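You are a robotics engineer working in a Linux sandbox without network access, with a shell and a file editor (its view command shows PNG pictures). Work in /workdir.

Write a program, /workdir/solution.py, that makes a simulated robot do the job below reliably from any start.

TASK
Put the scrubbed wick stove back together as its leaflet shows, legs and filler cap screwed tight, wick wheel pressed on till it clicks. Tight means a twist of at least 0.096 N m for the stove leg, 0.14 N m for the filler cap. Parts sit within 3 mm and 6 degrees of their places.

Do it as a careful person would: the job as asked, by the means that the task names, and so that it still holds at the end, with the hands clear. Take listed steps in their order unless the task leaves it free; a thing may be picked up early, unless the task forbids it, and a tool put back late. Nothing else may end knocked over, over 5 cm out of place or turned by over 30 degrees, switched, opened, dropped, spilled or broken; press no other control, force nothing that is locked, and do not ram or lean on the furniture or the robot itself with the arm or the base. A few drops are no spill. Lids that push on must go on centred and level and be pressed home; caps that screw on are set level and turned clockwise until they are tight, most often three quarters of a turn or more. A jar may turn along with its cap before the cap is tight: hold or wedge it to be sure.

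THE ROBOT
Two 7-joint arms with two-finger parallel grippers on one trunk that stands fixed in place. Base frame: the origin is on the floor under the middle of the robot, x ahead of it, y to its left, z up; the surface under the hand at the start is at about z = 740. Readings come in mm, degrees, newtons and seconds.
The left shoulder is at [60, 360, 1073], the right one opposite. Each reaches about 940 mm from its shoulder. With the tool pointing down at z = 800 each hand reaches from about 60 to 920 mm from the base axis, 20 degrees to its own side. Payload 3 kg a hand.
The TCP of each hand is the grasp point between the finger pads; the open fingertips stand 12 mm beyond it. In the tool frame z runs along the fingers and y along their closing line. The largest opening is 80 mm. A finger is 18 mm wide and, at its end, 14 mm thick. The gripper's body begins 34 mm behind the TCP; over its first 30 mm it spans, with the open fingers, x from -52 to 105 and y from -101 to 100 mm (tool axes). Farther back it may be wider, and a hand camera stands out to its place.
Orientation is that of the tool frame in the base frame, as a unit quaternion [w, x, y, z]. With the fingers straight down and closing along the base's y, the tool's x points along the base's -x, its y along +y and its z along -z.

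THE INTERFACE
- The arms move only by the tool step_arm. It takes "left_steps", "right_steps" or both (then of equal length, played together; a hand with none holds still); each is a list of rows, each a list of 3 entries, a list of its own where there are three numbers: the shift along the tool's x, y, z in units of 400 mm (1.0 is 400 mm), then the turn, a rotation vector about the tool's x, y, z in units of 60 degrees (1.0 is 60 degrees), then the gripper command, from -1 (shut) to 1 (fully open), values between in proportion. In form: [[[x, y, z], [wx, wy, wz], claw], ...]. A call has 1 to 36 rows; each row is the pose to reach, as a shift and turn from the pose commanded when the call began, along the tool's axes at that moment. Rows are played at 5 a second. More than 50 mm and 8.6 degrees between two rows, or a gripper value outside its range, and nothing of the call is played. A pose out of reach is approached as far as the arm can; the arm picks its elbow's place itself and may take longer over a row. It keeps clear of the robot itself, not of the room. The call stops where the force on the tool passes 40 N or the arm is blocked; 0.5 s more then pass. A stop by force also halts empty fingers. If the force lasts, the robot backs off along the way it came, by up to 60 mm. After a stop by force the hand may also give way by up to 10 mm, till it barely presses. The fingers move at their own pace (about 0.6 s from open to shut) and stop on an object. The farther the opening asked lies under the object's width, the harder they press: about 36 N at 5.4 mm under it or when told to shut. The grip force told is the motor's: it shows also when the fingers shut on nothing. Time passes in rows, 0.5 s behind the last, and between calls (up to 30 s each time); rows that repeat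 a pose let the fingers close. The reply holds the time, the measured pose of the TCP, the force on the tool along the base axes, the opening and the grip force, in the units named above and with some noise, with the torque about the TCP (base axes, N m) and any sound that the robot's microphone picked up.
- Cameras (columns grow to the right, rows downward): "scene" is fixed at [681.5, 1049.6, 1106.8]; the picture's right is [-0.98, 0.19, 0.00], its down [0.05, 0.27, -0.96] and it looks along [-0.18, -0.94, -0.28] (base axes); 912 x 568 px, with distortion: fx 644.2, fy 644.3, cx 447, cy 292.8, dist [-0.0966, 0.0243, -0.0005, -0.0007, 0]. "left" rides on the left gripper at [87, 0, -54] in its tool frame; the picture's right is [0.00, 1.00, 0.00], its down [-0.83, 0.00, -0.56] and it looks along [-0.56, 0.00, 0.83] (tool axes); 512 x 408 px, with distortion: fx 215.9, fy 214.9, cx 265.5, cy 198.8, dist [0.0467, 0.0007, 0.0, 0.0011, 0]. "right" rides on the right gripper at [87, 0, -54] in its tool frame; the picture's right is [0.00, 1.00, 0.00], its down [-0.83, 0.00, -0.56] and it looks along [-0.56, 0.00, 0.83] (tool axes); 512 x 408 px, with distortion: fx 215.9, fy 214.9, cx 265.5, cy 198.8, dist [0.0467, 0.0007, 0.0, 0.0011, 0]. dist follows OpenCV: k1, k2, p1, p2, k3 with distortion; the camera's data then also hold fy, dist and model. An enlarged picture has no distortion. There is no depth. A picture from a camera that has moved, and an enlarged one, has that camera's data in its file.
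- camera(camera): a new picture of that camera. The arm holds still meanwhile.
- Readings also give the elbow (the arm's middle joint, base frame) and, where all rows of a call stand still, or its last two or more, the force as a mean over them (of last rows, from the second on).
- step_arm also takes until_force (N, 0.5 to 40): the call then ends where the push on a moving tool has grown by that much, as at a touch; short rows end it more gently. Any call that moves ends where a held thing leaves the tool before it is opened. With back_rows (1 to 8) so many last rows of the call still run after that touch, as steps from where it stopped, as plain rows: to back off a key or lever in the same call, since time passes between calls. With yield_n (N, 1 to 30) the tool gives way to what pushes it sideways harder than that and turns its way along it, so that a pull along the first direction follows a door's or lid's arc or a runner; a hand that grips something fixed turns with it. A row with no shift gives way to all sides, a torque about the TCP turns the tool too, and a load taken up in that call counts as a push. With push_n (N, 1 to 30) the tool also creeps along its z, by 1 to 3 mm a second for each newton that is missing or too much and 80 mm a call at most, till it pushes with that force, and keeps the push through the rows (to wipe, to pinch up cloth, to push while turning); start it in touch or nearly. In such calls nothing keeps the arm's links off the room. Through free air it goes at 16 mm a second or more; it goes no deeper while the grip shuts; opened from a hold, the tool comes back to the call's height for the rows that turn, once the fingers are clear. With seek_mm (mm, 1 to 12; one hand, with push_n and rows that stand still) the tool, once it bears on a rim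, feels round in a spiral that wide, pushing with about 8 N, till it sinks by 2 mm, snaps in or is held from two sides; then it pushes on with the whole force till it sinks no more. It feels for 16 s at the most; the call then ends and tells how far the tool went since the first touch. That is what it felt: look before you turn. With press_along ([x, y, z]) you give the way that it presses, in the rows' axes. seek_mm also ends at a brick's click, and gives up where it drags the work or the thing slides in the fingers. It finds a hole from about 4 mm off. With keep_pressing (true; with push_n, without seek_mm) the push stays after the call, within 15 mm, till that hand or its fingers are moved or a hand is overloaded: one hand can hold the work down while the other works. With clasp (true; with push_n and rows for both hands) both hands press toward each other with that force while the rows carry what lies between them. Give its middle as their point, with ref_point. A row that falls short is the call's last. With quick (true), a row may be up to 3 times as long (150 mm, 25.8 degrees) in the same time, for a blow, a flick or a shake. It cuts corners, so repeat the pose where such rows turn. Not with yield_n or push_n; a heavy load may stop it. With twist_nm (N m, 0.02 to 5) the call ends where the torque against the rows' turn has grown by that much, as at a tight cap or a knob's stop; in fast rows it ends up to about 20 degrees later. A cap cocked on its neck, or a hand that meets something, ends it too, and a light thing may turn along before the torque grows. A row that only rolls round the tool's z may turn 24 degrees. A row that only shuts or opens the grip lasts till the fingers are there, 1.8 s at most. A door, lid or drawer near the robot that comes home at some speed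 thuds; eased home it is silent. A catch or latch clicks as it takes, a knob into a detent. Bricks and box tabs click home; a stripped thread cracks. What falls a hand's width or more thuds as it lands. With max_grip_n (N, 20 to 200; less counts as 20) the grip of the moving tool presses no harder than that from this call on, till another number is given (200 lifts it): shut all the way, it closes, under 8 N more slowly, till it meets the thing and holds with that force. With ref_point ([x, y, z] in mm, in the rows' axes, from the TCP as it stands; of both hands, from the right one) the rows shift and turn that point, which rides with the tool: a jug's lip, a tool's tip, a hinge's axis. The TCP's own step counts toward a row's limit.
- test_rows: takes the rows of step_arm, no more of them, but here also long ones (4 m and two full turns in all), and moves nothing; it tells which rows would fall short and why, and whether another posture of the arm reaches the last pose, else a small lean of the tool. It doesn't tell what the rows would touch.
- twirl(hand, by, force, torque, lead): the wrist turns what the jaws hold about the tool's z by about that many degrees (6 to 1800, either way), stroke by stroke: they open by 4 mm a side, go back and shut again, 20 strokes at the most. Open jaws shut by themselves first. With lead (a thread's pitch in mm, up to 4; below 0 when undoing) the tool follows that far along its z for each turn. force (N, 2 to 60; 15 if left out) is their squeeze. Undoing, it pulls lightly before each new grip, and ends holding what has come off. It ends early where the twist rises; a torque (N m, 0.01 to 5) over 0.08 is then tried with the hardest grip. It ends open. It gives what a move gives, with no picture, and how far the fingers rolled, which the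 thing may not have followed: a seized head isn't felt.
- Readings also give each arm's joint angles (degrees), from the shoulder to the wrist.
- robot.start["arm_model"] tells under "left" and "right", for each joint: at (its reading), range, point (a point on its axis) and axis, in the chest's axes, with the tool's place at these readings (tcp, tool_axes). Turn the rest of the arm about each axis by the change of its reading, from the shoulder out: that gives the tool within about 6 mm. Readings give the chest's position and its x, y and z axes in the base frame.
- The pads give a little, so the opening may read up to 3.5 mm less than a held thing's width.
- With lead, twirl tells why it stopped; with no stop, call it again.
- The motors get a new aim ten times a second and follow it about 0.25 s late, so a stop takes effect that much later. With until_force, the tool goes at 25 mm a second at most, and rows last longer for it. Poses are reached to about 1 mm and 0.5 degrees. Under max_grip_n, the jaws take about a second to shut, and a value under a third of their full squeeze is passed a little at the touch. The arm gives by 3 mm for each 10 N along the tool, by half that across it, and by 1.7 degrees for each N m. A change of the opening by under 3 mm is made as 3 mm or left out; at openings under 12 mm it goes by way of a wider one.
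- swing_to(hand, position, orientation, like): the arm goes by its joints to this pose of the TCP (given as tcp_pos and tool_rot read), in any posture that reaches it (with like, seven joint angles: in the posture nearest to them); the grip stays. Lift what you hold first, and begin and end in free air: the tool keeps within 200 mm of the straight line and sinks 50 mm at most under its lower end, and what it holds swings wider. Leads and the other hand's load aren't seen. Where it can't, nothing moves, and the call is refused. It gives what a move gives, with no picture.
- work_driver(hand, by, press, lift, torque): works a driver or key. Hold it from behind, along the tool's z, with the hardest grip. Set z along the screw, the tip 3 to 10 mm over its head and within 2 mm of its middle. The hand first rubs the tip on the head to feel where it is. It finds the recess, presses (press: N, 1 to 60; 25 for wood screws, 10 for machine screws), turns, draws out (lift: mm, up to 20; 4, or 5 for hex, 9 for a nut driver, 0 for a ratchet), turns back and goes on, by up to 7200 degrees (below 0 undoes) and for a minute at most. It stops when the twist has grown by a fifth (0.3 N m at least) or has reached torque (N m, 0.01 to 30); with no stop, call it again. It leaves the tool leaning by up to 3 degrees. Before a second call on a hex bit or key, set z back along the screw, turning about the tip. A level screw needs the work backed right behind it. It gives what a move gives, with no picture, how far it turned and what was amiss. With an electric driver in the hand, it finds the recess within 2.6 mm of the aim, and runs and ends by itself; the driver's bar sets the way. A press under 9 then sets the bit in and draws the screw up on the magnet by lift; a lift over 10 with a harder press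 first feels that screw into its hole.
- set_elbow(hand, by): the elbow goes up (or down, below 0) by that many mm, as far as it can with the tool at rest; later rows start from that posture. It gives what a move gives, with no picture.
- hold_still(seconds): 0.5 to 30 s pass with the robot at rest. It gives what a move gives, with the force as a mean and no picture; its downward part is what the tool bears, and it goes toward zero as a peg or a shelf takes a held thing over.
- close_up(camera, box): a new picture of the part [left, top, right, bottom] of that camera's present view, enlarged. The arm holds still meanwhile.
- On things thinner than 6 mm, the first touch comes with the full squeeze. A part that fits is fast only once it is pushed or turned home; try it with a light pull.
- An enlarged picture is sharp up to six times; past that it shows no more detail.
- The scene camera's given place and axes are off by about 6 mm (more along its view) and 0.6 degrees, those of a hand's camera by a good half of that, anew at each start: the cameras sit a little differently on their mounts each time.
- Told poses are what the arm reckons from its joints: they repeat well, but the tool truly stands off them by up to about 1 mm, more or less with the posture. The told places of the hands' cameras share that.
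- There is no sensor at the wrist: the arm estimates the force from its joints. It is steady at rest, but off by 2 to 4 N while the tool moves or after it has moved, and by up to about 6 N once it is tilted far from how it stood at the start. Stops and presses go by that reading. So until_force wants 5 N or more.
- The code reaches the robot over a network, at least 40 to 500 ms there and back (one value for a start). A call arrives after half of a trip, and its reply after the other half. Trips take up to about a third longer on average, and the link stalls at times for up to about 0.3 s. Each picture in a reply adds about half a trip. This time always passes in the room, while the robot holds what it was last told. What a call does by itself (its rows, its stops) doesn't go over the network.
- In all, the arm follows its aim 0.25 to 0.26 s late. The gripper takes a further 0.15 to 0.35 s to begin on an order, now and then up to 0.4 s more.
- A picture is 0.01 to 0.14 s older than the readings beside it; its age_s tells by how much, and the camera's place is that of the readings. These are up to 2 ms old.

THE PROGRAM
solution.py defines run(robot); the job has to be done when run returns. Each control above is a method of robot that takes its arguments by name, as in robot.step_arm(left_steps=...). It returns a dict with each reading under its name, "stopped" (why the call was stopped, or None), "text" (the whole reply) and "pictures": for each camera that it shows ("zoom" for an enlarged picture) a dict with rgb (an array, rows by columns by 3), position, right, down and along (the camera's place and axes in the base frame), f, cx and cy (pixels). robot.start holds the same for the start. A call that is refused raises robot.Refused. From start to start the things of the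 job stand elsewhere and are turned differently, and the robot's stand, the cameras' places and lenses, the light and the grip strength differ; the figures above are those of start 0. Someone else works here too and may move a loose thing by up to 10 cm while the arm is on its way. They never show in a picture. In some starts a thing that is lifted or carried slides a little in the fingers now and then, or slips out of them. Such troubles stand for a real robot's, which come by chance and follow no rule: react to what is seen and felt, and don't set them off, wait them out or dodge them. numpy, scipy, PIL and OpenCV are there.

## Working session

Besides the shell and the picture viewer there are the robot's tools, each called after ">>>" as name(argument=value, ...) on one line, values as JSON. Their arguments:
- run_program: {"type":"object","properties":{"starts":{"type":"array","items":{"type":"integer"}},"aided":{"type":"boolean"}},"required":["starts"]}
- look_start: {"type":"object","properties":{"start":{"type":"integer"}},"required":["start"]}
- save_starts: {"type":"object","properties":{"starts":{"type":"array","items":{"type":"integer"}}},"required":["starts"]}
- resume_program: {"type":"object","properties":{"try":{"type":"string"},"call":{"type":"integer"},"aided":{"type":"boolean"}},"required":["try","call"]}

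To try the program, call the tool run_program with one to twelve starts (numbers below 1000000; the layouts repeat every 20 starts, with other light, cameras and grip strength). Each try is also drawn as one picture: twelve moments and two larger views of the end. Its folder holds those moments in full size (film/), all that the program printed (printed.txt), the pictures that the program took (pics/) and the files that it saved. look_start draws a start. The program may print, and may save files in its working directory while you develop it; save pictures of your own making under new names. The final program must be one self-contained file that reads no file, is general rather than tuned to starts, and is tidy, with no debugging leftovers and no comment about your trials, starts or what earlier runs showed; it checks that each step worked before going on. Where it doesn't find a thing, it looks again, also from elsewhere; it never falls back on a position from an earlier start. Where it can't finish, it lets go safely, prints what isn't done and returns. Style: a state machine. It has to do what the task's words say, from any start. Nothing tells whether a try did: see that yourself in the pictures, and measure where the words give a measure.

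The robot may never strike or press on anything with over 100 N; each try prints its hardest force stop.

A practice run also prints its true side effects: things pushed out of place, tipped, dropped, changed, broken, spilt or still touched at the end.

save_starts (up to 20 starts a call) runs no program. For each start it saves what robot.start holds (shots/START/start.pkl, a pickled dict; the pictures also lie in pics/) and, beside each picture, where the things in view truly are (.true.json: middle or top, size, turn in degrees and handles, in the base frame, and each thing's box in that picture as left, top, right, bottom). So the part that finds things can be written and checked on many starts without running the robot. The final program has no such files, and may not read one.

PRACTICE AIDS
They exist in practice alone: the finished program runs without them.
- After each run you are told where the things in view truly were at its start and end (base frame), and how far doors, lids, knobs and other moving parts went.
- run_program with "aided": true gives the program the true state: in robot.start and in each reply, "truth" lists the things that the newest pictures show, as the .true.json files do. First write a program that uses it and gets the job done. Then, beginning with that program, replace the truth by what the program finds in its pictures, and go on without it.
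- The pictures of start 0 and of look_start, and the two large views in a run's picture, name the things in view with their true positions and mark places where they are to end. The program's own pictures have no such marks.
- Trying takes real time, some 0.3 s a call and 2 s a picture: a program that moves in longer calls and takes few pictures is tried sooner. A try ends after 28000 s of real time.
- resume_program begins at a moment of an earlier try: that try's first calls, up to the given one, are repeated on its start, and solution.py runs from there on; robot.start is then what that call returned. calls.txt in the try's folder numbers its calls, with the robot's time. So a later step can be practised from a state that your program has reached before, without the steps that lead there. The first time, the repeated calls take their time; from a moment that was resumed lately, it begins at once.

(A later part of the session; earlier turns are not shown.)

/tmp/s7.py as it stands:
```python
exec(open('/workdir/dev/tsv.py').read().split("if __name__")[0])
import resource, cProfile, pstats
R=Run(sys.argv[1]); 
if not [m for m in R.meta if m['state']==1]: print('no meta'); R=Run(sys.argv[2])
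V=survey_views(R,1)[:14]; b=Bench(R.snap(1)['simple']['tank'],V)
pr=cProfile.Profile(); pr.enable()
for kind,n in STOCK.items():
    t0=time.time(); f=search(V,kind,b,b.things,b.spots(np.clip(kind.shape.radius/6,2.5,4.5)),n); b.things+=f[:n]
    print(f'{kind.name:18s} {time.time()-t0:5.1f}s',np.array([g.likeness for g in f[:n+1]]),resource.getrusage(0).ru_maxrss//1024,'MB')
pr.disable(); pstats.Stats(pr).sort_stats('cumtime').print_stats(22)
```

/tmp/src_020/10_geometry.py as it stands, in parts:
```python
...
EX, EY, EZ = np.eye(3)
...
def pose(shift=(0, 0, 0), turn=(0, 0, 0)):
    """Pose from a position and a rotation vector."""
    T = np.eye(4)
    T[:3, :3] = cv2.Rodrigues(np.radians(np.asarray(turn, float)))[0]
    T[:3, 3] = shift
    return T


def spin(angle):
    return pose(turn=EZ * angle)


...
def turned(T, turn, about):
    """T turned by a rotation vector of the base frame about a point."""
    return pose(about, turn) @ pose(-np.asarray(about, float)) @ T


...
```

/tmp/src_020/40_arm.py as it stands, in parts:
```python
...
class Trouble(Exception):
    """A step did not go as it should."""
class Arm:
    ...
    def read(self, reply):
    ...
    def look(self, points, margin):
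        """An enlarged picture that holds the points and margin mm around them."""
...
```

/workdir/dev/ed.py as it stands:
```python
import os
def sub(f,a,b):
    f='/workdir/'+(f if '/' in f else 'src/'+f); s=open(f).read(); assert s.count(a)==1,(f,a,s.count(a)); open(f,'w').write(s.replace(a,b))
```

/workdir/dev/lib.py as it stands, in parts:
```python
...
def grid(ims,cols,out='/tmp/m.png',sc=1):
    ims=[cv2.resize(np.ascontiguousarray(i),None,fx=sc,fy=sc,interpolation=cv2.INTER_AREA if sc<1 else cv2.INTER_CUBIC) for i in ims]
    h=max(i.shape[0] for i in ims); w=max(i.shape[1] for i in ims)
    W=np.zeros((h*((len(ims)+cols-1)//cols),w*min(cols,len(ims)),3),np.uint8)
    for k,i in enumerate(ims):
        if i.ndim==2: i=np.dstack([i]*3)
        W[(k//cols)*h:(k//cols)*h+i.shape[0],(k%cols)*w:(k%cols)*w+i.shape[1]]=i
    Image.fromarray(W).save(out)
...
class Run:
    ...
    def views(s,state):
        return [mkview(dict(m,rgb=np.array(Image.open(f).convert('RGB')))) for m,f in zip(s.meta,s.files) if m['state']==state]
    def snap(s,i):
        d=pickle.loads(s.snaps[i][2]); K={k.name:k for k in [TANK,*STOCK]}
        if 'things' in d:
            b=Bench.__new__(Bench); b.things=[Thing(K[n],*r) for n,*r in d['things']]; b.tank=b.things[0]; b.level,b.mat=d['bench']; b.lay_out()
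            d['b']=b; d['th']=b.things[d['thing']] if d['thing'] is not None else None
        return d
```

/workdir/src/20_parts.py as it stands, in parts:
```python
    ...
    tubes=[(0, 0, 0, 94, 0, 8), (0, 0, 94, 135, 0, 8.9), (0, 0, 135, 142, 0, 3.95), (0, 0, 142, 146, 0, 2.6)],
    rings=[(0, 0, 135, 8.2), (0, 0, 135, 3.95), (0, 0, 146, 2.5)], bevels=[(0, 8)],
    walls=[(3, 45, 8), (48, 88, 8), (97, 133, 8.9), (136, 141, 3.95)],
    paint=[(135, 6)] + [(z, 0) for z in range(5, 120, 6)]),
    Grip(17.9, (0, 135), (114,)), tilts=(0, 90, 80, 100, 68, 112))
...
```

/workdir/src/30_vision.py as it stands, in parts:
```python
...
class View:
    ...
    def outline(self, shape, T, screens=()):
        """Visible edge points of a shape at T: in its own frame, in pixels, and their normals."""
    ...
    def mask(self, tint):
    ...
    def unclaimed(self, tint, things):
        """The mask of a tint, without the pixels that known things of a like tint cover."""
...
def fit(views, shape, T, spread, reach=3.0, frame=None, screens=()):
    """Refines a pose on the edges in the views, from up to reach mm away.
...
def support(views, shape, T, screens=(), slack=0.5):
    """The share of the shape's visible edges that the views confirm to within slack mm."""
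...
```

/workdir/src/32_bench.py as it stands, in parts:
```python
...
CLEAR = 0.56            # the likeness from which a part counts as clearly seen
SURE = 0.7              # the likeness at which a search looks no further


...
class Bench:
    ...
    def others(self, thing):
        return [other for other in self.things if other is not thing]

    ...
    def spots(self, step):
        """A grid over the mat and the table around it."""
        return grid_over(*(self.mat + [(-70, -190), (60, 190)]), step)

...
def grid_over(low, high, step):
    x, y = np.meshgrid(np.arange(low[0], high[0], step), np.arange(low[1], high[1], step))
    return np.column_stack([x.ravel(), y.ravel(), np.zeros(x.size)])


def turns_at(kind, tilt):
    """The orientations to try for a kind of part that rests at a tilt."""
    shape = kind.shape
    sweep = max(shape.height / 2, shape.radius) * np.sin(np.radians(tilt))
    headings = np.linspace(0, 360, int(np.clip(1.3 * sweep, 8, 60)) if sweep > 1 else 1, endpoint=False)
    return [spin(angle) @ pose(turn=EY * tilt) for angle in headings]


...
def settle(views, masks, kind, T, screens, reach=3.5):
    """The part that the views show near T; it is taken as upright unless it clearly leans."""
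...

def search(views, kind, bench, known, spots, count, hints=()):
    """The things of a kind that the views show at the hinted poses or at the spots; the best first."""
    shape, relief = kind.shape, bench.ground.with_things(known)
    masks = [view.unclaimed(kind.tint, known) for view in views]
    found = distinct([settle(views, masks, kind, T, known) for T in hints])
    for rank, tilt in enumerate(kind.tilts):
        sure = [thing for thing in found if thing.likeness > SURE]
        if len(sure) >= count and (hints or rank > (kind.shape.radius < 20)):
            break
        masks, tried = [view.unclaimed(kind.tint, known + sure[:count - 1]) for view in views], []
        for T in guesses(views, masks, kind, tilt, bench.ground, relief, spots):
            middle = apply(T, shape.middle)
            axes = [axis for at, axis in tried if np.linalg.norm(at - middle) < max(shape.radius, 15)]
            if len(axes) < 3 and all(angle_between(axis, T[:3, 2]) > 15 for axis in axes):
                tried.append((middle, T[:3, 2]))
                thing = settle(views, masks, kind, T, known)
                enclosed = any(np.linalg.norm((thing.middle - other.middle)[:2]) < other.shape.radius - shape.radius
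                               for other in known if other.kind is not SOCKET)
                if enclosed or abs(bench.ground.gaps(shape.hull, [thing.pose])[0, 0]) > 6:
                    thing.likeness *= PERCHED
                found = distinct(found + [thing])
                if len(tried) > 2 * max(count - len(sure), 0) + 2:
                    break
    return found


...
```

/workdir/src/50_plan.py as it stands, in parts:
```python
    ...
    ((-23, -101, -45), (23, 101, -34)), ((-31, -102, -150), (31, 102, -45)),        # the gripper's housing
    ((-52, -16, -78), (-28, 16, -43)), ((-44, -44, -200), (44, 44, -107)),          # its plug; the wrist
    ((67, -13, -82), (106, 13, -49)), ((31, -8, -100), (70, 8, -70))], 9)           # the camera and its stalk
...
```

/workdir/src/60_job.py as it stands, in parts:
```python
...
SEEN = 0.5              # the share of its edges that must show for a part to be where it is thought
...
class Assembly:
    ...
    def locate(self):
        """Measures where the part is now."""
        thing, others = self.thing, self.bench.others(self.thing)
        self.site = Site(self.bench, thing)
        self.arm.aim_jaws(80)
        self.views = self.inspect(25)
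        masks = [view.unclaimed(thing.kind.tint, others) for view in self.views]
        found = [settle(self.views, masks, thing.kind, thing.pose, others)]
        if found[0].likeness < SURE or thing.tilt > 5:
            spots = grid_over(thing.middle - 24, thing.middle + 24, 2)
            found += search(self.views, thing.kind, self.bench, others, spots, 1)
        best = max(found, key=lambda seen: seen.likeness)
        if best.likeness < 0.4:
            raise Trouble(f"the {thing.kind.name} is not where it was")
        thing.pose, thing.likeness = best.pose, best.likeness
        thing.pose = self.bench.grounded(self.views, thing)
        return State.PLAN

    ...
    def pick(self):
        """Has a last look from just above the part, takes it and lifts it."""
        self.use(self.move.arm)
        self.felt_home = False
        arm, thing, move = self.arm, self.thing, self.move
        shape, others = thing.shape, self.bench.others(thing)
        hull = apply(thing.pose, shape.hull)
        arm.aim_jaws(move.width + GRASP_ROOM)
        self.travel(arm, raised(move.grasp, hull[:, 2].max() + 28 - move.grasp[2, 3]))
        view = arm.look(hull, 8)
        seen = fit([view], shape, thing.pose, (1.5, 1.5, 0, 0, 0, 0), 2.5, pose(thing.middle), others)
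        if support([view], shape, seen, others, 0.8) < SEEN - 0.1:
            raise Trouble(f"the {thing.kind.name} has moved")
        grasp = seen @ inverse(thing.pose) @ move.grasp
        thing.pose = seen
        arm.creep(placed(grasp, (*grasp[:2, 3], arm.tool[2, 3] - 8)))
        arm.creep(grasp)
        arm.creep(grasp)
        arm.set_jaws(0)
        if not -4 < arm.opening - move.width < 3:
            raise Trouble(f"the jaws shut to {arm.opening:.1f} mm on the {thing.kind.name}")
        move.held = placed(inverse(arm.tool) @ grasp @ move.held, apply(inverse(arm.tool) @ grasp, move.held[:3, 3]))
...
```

View /tmp/m.png

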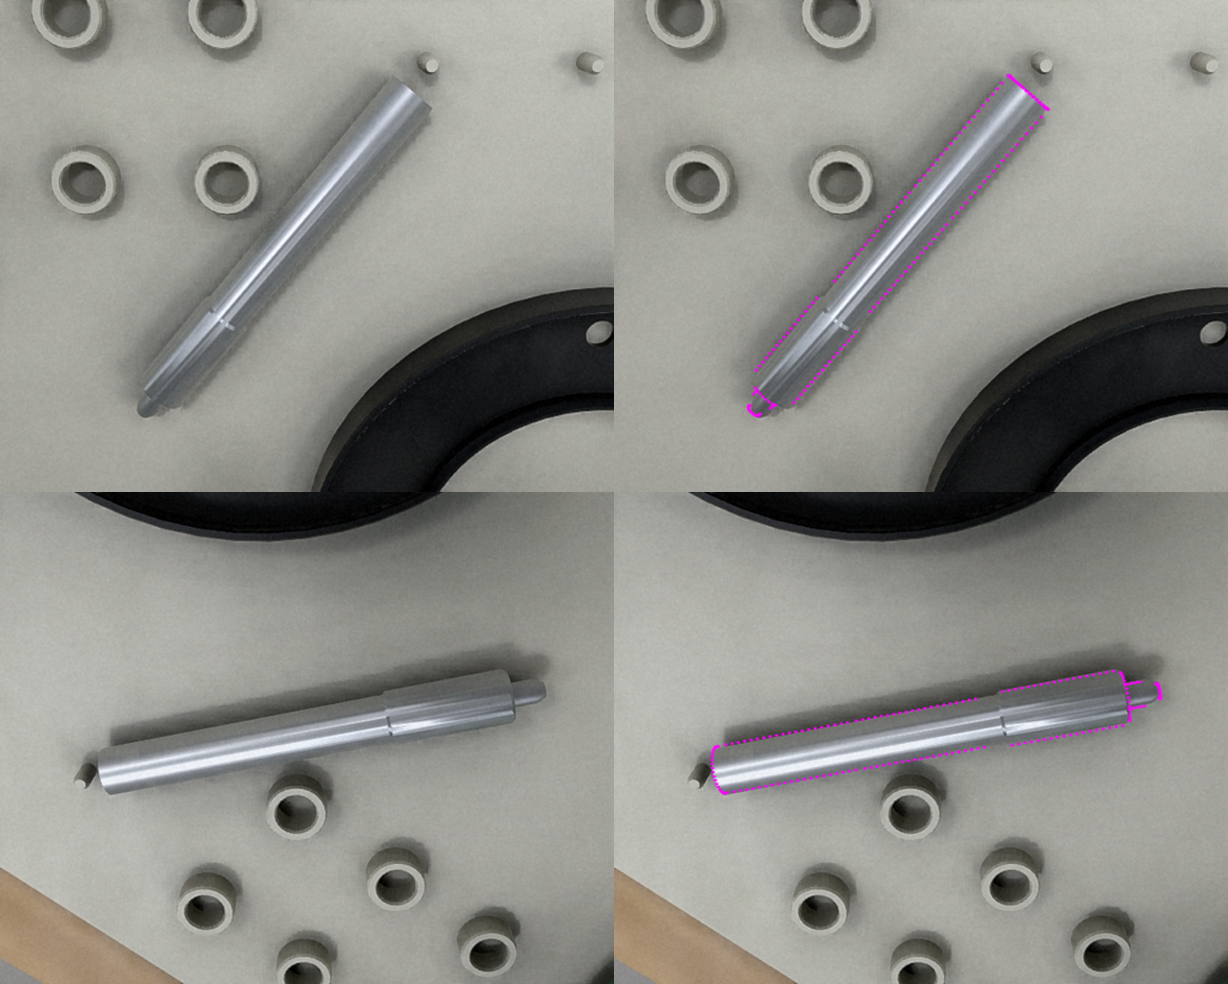

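```bash
cd /workdir && python - <<'E'
exec(open('dev/ed.py').read())
sub('32_bench.py','''def search(views, kind, bench, known, spots, count, hints=()):''','''def polished(views, masks, thing, screens):
    """The best that fits make of a thing from starts that are scattered round it."""
    scatter = np.random.default_rng(0)
    for _ in range(40):
        if thing.likeness > BEYOND_DOUBT:
            break
        start = pose(scatter.normal(0, (3, 3, 0.5))) @ turned(thing.pose, EZ * scatter.normal(0, 2), thing.middle)
        thing = max(thing, settle(views, masks, thing.kind, start, screens, 2.5), key=lambda seen: seen.likeness)
    return thing


def search(views, kind, bench, known, spots, count, hints=()):''')
sub('32_bench.py','''SURE = 0.7              # the likeness at which a search looks no further
''','''SURE = 0.7              # that at which a search looks no further
BEYOND_DOUBT = 0.82     # that at which a fit is not tried again
''')
sub('32_bench.py','(-70, -190), (60, 190)','(-70, -165), (60, 190)')
sub('60_job.py','''        if best.likeness < 0.4:
''','''        if best.tilt > 5 and best.likeness > 0.3:
            best = polished(self.views, masks, best, others)
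        if best.likeness < 0.4:
''')
sub('50_plan.py','((-44, -44, -200), (44, 44, -107)), ','((-46, -46, -290), (46, 46, -107)), ')
sub('60_job.py','''        view = arm.look(hull, 8)
        seen = fit([view], shape, thing.pose, (1.5, 1.5, 0, 0, 0, 0), 2.5, pose(thing.middle), others)
        if support([view], shape, seen, others, 0.8) < SEEN - 0.1:
            raise Trouble(f"the {thing.kind.name} has moved")
''','''        view, seen = arm.look(hull, 8), thing.pose
        if len(view.outline(shape, seen, others)[0]) > 0.3 * len(view.outline(shape, seen)[0]) + 20:
            seen = fit([view], shape, seen, (1.5, 1.5, 0, 0, 0, 0), 2.5, pose(thing.middle), others)
            if support([view], shape, seen, others, 0.8) < SEEN - 0.1:
                raise Trouble(f"the {thing.kind.name} has moved")
''')
E
cat > /tmp/f5.py <<'E'
exec(open('/workdir/dev/lib.py').read())
for a in sys.argv[1:]:
    run,i=a.split(':'); i=int(i); R=Run('020_start'+run); d=R.snap(i+1); th=d['th']; V=R.views(i)[:2]; O=d['b'].others(th); M=[v.unclaimed(th.kind.tint,O) for v in V]; t0=time.time()
    p=polished(V,M,th,O); print(a,th.middle,th.pose[:3,2],'%.2f'%th.likeness,'->',p.middle,p.pose[:3,2],'%.2f'%p.likeness,'%.0fs'%(time.time()-t0))
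E
python /tmp/f5.py 31:158 31:167 31:176; W=170 dev/lg.sh 020_start29 304 318 | grep -v "stove\|^    p \|set_elbow"; W=170 dev/lg.sh 020_start38 264 280 | grep -v "stove\|set_elbow"; Z=1.25 python /tmp/p11.py 29:310 38:270
```

```text
31:158 [453.53 258.01 759.31] [-0.8   0.6  -0.01] 0.72 -> [452.   256.03 758.32] [-0.79  0.61 -0.  ] 0.82 2s
31:167 [439.14 259.19 769.4 ] [-0.78  0.59 -0.17] 0.65 -> [443.54 255.95 763.14] [-0.78  0.59 -0.18] 0.77 2s
31:176 [452.2  252.65 754.87] [ 0.81 -0.58  0.03] 0.70 -> [451.09 248.72 758.46] [ 0.82 -0.58  0.01] 0.83 0s
[304] #1698 t4333 r13469 CARRY pot stand
    DROP at row 20 of 24 [ 517.3   34.1 1004.1]
  !!!! dropped
[305] #1701 t4342 r13483 RECOVER pot stand
    #1703 {'uf': 25} p[517.3, 34.4, 1064.3] F[0.7, -0.1, -0.1] w6.0 
[306] #1703 t4347 r13488 SURVEY 
    t stand [680, -229, 767] 0 l0.44; ler cap [568, -337, 762] 0 l0.89 355s
[308] #1766 t4479 r13843 LOCATE pot stand
    at [ 668.8  -240.68  775.56] by [-11.36 -11.77   8.85] tilt 5.6 like 0.42 37s
    right cost 5.2 yaw 25>60 lean 6>0 home True -> PICK
[310] #1773 t4521 r13884 PICK pot stand
  !!!! the pot stand has moved
[311] #1776 t4537 r13891 RECOVER pot stand
    #1778 {'uf': 25} p[695.3, -300.2, 887.0] F[1.4, 0.7, 0.3] w66.8 
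[312] #1778 t4543 r13895 SURVEY 
    t stand [670, -242, 781] 0 l0.53;  sleeve [316, -153, 788] 87 l0.39; ler cap [568, -337, 761] 0 l0.84 344s
[314] #1839 t4667 r14239 LOCATE pot stand
    at [ 668.84 -242.11  782.3 ] by [-0.75 -0.04  0.88] tilt 0.0 like 0.71 30s
    right cost 4.0 yaw 35>60 lean 0>0 home True -> PICK
[316] #1844 t4706 r14271 PICK pot stand
  !!!! the jaws shut to 0.0 mm on the pot stand
[317] #1851 t4724 r14288 RECOVER pot stand
    #1853 {'uf': 25} p[706.0, -296.2, 854.0] F[1.4, 0.5, 0.9] w6.0 
[318] #1853 t4729 r14297 SURVEY 
    t stand [684, -234, 766] 0 l0.45;  sleeve [358, -62, 797] 90 l0.35; ler cap [568, -337, 762] 0 l0.89 342s
[264] #1806 t4692 r13863 CARRY pot stand
    #1807 {} p[551.8, -70.0, 1004.2] F[-0.8, 1.3, -0.9] w67.8 heard: thud
    DROP at row 15 of 23 [ 551.8  -70.  1004.2]
  !!!! dropped
[265] #1809 t4700 r13872 RECOVER pot stand
    #1811 {'uf': 25} p[551.1, -70.2, 1063.8] F[-0.2, 1.2, -2.2] w6.0 
[266] #1811 t4706 r13878 SURVEY 
    t stand [576, -184, 766] 0 l0.56;  sleeve [593, 132, 778] 90 l0.55; preader [446, -330, 762] 0 l0.96; k wheel [335, 266, 751] 10 l0.36 389s
[268] #1873 t4837 r14267 LOCATE pot stand
    at [ 581.88 -180.31  766.96] by [5.67 3.97 0.85] tilt 0.0 like 0.57 38s
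    right cost 4.2 yaw 1>0 lean 0>0 home True -> PICK
[270] #1879 t4877 r14311 PICK pot stand
  !!!! the pot stand has moved
[271] #1882 t4895 r14322 RECOVER pot stand
    #1884 {'uf': 25} p[582.9, -245.7, 871.4] F[-0.6, 1.3, -2.5] w66.0 
[272] #1884 t4900 r14328 SURVEY 
    t stand [575, -180, 771] 0 l0.62;  sleeve [596, 134, 778] 90 l0.51; preader [446, -330, 762] 0 l0.93; k wheel [338, -217, 752] 87 l0.43 375s
[274] #1945 t5026 r14703 LOCATE pot stand
    at [ 575.76 -177.19  766.96] by [ 0.81  2.58 -4.04] tilt 0.0 like 0.91 30s
    right cost 4.2 yaw 1>0 lean 0>0 home True -> PICK
[276] #1951 t5066 r14734 PICK pot stand
    last look [ 0.19 -0.12 -0.  ] width 51.9 joints [ 12.  25.   0. 131.   1.  25.  11.]
[277] #1959 t5086 r14762 CARRY pot stand
    #1962 in hand: shift [ 0.32 -0.16  0.41] turn [0.2  0.48 0.06] support 0.68
[278] #1962 t5091 r14775 SEAT pot stand
    #1965 in hand: shift [-0.    0.04 -0.11] turn [-0.1   0.03  0.01] support 0.61
    #1967 {'uf': 7} p[502.9, -70.1, 970.2] F[-1.7, 1.6, -2.9] w51.9 
    left 0.4 side [0.49 0.01] F [-1.7  1.6 -2.9]
[280] #1969 t5103 r14797 VERIFY pot stand
    sits [  0.44   0.34 189.64] tilt 0.0 support 0.82 CHOOSE
29:310 308 pot stand [ 668.8  -240.68  775.56] 6 0.42
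38:270 268 pot stand [ 581.88 -180.31  766.96] 0 0.57
```

View /tmp/m.png

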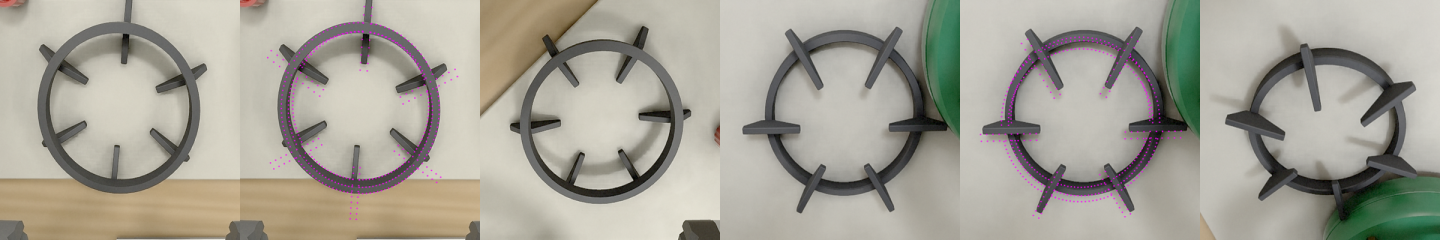

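```bash
cd /workdir && python - <<'E'
exec(open('dev/ed.py').read())
sub('32_bench.py','BEYOND_DOUBT = 0.82 ','BEYOND_DOUBT = 0.86 ')
sub('60_job.py','''        if best.tilt > 5 and best.likeness > 0.3:
''','''        if best.likeness > 0.3 and (best.tilt > 5 or best.likeness < SURE):
''')
sub('20_parts.py','rings=[(0, 0, 135, 8.2), (0, 0, 135, 3.95), (0, 0, 146, 2.5)], bevels=[(0, 8)],','rings=[(0, 0, 94, 8.9), (0, 0, 135, 8.2), (0, 0, 135, 3.95), (0, 0, 146, 2.5)], bevels=[(0, 8)],')
E
python /tmp/f5.py 31:158 31:167 31:176 38:268 33:182; python /tmp/s7.py 020_start22 2>&1 | grep "^leg";python /tmp/s7.py 020_start31 2>&1 | grep "^leg"; python dev/tp1.py 020_start34:26 020_start34:128 020_start36:137 020_start22:131 020_start34:196 020_start38:200 020_start34:223 020_start22:183 020_start26:260 2>&1 | cut -c1-150
```

```text
31:158 [453.53 258.01 759.31] [-0.8   0.6  -0.01] 0.72 -> [452.03 256.08 758.48] [-0.79  0.61 -0.  ] 0.78 3s
31:167 [439.14 259.19 769.4 ] [-0.78  0.59 -0.17] 0.65 -> [443.93 255.56 764.02] [-0.78  0.59 -0.19] 0.72 3s
31:176 [452.2  252.65 754.87] [ 0.81 -0.58  0.03] 0.70 -> [451.05 248.73 758.55] [ 0.82 -0.58  0.01] 0.80 3s
38:268 [ 581.88 -180.31  766.96] [ 0. -0.  1.] 0.57 -> [ 576.09 -176.98  766.04] [-0.  0.  1.] 0.92 2s
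33:182 [506.59 281.28 758.69] [ 0.57 -0.82  0.01] 0.92 -> [506.59 281.28 758.69] [ 0.57 -0.82  0.01] 0.92 0s
leg                  3.4s [0.89 0.87 0.85 0.5 ] 281 MB
leg                  3.0s [0.88 0.74 0.7  0.54] 279 MB
020_start34:26
  !! no way to take the wick wheel [557.  54. 811.] 179 1s
020_start34:128
  !! no way to take the wick holder [505. 188. 756.] 90 13s
020_start36:137
  !! no way to take the wick holder [515.  49. 756.] 90 13s
020_start22:131
  !! no way to take the wick holder [508. -70. 809.] 91 13s
020_start34:196
  !! no way to take the narrow sleeve [718.  -7. 779.] 89 11s
020_start38:200
  !! no way to take the narrow sleeve [596. 134. 780.] 90 9s
020_start34:223
  !! no way to take the jacket [ 830. -143.  802.] 94 2s
020_start22:183
  !! no way to take the leg [470. 111. 767.] 98 5s
020_start26:260
  !! no way to take the flame spreader [ 488. -210.  764.] 150 1s
```

```bash
cd /workdir && cat > /tmp/f6.py <<'E'
exec(open('/workdir/dev/lib.py').read())
def turns_at(kind, tilt):
    shape = kind.shape
    sweep = max(shape.height / 2, shape.radius) * np.sin(np.radians(tilt))
    headings = np.linspace(0, 360, int(np.clip(float(os.environ['K']) * sweep, 8, 200)) if sweep > 1 else 1, endpoint=False)
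    return [spin(angle) @ pose(turn=EY * tilt) for angle in headings]
for a in sys.argv[1:]:
    run,i=a.split(':'); i=int(i); R=Run('020_start'+run); d=R.snap(i); th=d['th']; V=R.views(i)[:2]; O=d['b'].others(th); M=[v.unclaimed(th.kind.tint,O) for v in V]; t0=time.time()
    f=search(V,th.kind,d['b'],O,grid_over(th.middle-24,th.middle+24,2),1); p=polished(V,M,f[0],O)
    print(a,f[0].middle,f[0].pose[:3,2],'%.2f'%f[0].likeness,'->',p.middle,p.pose[:3,2],'%.2f'%p.likeness,'%.0fs'%(time.time()-t0))
E
for K in 0.82 2.4; do K=$K python /tmp/f6.py 31:158 31:167 31:176 33:182 22:182; done
```

```text
31:158 [455.88 256.46 758.  ] [-0.8  0.6 -0. ] 0.69 -> [452.03 256.08 758.5 ] [-0.79  0.61 -0.  ] 0.78 5s
31:167 [458.1  244.54 767.84] [ 0.78 -0.61 -0.16] 0.69 -> [458.27 244.36 767.72] [ 0.78 -0.61 -0.16] 0.71 6s
31:176 [466.28 232.98 779.35] [ 0.78 -0.52 -0.36] 0.67 -> [465.81 233.12 778.34] [ 0.77 -0.52 -0.37] 0.69 6s
33:182 [506.62 281.24 759.01] [ 0.57 -0.82  0.01] 0.86 -> [506.62 281.24 759.01] [ 0.57 -0.82  0.01] 0.86 1s
22:182 [475.46 127.69 768.08] [ 0.24  0.96 -0.17] 0.57 -> [474.03 127.63 762.46] [ 0.24  0.95 -0.19] 0.65 5s
31:158 [456.34 256.88 757.21] [-0.79  0.61 -0.04] 0.69 -> [456.19 256.74 756.35] [-0.79  0.61 -0.07] 0.72 6s
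31:167 [459.02 249.42 758.66] [ 0.78 -0.62 -0.03] 0.63 -> [456.7  246.05 758.49] [ 0.79 -0.62  0.  ] 0.86 7s
31:176 [452.1  252.88 754.26] [ 0.81 -0.58  0.03] 0.68 -> [450.78 249.   755.18] [ 0.81 -0.58 -0.03] 0.78 7s
33:182 [506.62 281.24 759.  ] [ 0.57 -0.82  0.01] 0.87 -> [506.62 281.24 759.  ] [ 0.57 -0.82  0.01] 0.87 1s
22:182 [470.1  110.42 766.7 ] [-0.31 -0.94 -0.14] 0.82 -> [469.86 111.08 765.06] [-0.3  -0.95 -0.11] 0.90 2s
```

```bash
cd /workdir && cat > /tmp/f7.py <<'E'
exec(open('/workdir/dev/lib.py').read())
ims=[]
for a in '31:158 31:167 31:176 33:182 22:182 33:193'.split():
    run,i=a.split(':'); i=int(i); R=Run('020_start'+run); d=R.snap(i); th=d['th']; V=R.views(i)[:2]; O=d['b'].others(th); M=[v.unclaimed(th.kind.tint,O) for v in V]; t0=time.time()
    for v in V:
        v.mask('steel'); s=cv2.GaussianBlur(v.rgb.astype(np.float32),(0,0),1.1)/v.white*v.white.mean(); g=s.mean(2,keepdims=True); v.smooth=np.float32(float(sys.argv[1])*g+float(sys.argv[2])*(s-g)*(130/(g+20)))
    ims.append(np.clip(V[0].smooth+60,0,255).astype(np.uint8))
    f=search(V,th.kind,d['b'],O,grid_over(th.middle-24,th.middle+24,2),1); p=polished(V,M,f[0],O)
    print(a,f[0].middle,f[0].pose[:3,2],'%.2f'%f[0].likeness,'->',p.middle,p.pose[:3,2],'%.2f'%p.likeness,'%.0fs'%(time.time()-t0))
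grid(ims,3,sc=.7)
E
python /tmp/f7.py 0.5 2.5;  python /tmp/f7.py 0.25 4
```

```text
31:158 [453.59 258.1  758.67] [-0.8   0.6  -0.01] 0.60 -> [452.33 256.5  758.63] [-0.77  0.63 -0.01] 0.62 4s
31:167 [449.69 255.64 755.88] [-0.81  0.59  0.03] 0.53 -> [447.94 253.18 757.92] [-0.78  0.63  0.  ] 0.56 5s
31:176 [452.36 252.6  754.65] [ 0.81 -0.58  0.03] 0.60 -> [451.11 248.71 758.4 ] [ 0.82 -0.58  0.01] 0.64 5s
33:182 [506.67 281.24 758.92] [ 0.57 -0.82  0.01] 0.86 -> [506.72 281.2  758.83] [ 0.57 -0.82  0.01] 0.86 2s
22:182 [470.16 110.29 767.02] [-0.31 -0.94 -0.15] 0.70 -> [469.86 111.11 764.92] [-0.3  -0.95 -0.11] 0.81 4s
33:193 [506.6  280.91 758.94] [ 0.57 -0.82  0.01] 0.79 -> [506.6  280.9  758.93] [ 0.56 -0.83  0.01] 0.79 3s
31:158 [460.48 249.08 756.98] [ 0.79 -0.61  0.03] 0.67 -> [460.79 249.55 758.39] [ 0.79 -0.62  0.01] 0.69 4s
31:167 [459.22 249.05 755.26] [-0.8   0.6  -0.01] 0.46 -> [459.54 249.   752.82] [-0.8   0.6  -0.04] 0.48 5s
31:176 [452.89 251.88 756.21] [ 0.81 -0.58  0.03] 0.56 -> [453.71 251.8  754.12] [ 0.81 -0.58  0.06] 0.59 5s
33:182 [507.02 281.26 757.94] [ 0.57 -0.82  0.  ] 0.77 -> [507.02 281.24 757.93] [ 0.57 -0.82 -0.  ] 0.78 3s
22:182 [470.77 110.09 769.62] [-0.32 -0.93 -0.18] 0.61 -> [469.9  111.12 764.74] [-0.3  -0.95 -0.11] 0.74 5s
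33:193 [506.53 280.99 758.67] [ 0.57 -0.82  0.01] 0.66 -> [506.56 280.92 758.65] [ 0.57 -0.82  0.01] 0.67 6s
```

View /tmp/m.png

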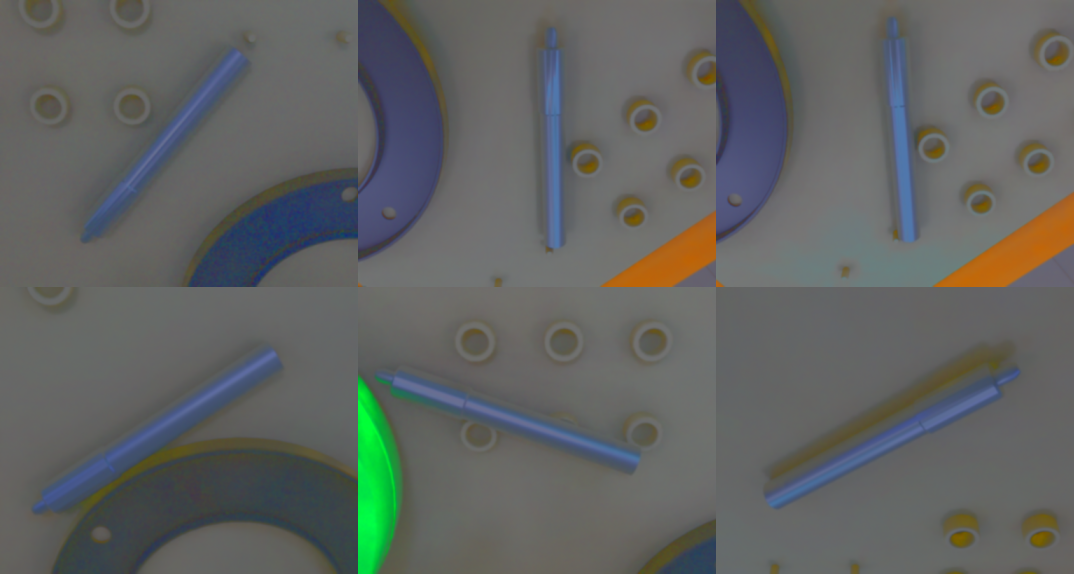

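```bash
cd /workdir && python - <<'E'
exec(open('dev/ed.py').read())
sub('20_parts.py','rings=[(0, 0, 94, 8.9), (0, 0, 135, 8.2)','rings=[(0, 0, 135, 8.2)')
sub('20_parts.py','paint=[(135, 6)] + [(z, 0) for z in range(5, 120, 6)]),','paint=[(135, 6), (139, 1.5), (142, 1.5), (144, 1.5)] + [(z, 0) for z in range(5, 120, 6)]),')
sub('32_bench.py','''    headings = np.linspace(0, 360, int(np.clip(1.3 * sweep, 8, 60)) if sweep > 1 else 1, endpoint=False)
''','''    count = max(sweep * (2.2 if shape.radius < 10 else 1.2), 8) if sweep > 1 else 1
    headings = np.linspace(0, 360, int(count), endpoint=False)
''')
E
sed -i '/^def turns_at/,/return \[spin/d' /tmp/f6.py; python /tmp/f6.py 31:158 31:167 31:176 33:182 22:182 33:193;  for s in 22 31 36; do python /tmp/s7.py 020_start$s 2>&1 | grep "^leg\|holder"; done
```

```text
31:158 [462.11 251.17 759.24] [ 0.76 -0.65 -0.  ] 0.73 -> [460.77 249.55 758.67] [ 0.79 -0.62  0.01] 0.93 1s
31:167 [448.51 253.54 765.24] [-0.77  0.61 -0.16] 0.75 -> [447.83 252.58 764.92] [-0.79  0.6  -0.16] 0.82 5s
31:176 [462.96 235.01 780.19] [ 0.77 -0.52 -0.38] 0.64 -> [464.06 234.32 778.93] [ 0.77 -0.52 -0.37] 0.68 6s
33:182 [504.87 283.81 758.98] [ 0.57 -0.82  0.01] 0.73 -> [506.61 281.27 759.  ] [ 0.57 -0.82  0.01] 0.92 1s
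22:182 [470.35 111.   767.05] [-0.31 -0.94 -0.14] 0.85 -> [469.88 111.13 765.05] [-0.3  -0.95 -0.11] 0.90 2s
33:193 [506.57 280.96 758.96] [ 0.57 -0.82  0.01] 0.85 -> [506.61 280.89 758.94] [ 0.56 -0.83  0.01] 0.86 3s
leg                  4.9s [0.87 0.86 0.84 0.52] 279 MB
wick holder         10.9s [0.82 0.78 0.77 0.74 0.72 0.7  0.19] 279 MB
leg                 17.0s [0.89 0.86 0.69 0.55] 280 MB
wick holder          7.3s [0.84 0.79 0.77 0.76 0.75 0.74 0.36] 280 MB
leg                  3.5s [0.89 0.87 0.86 0.44] 282 MB
wick holder          7.2s [0.86 0.8  0.8  0.8  0.77 0.76 0.24] 282 MB
```

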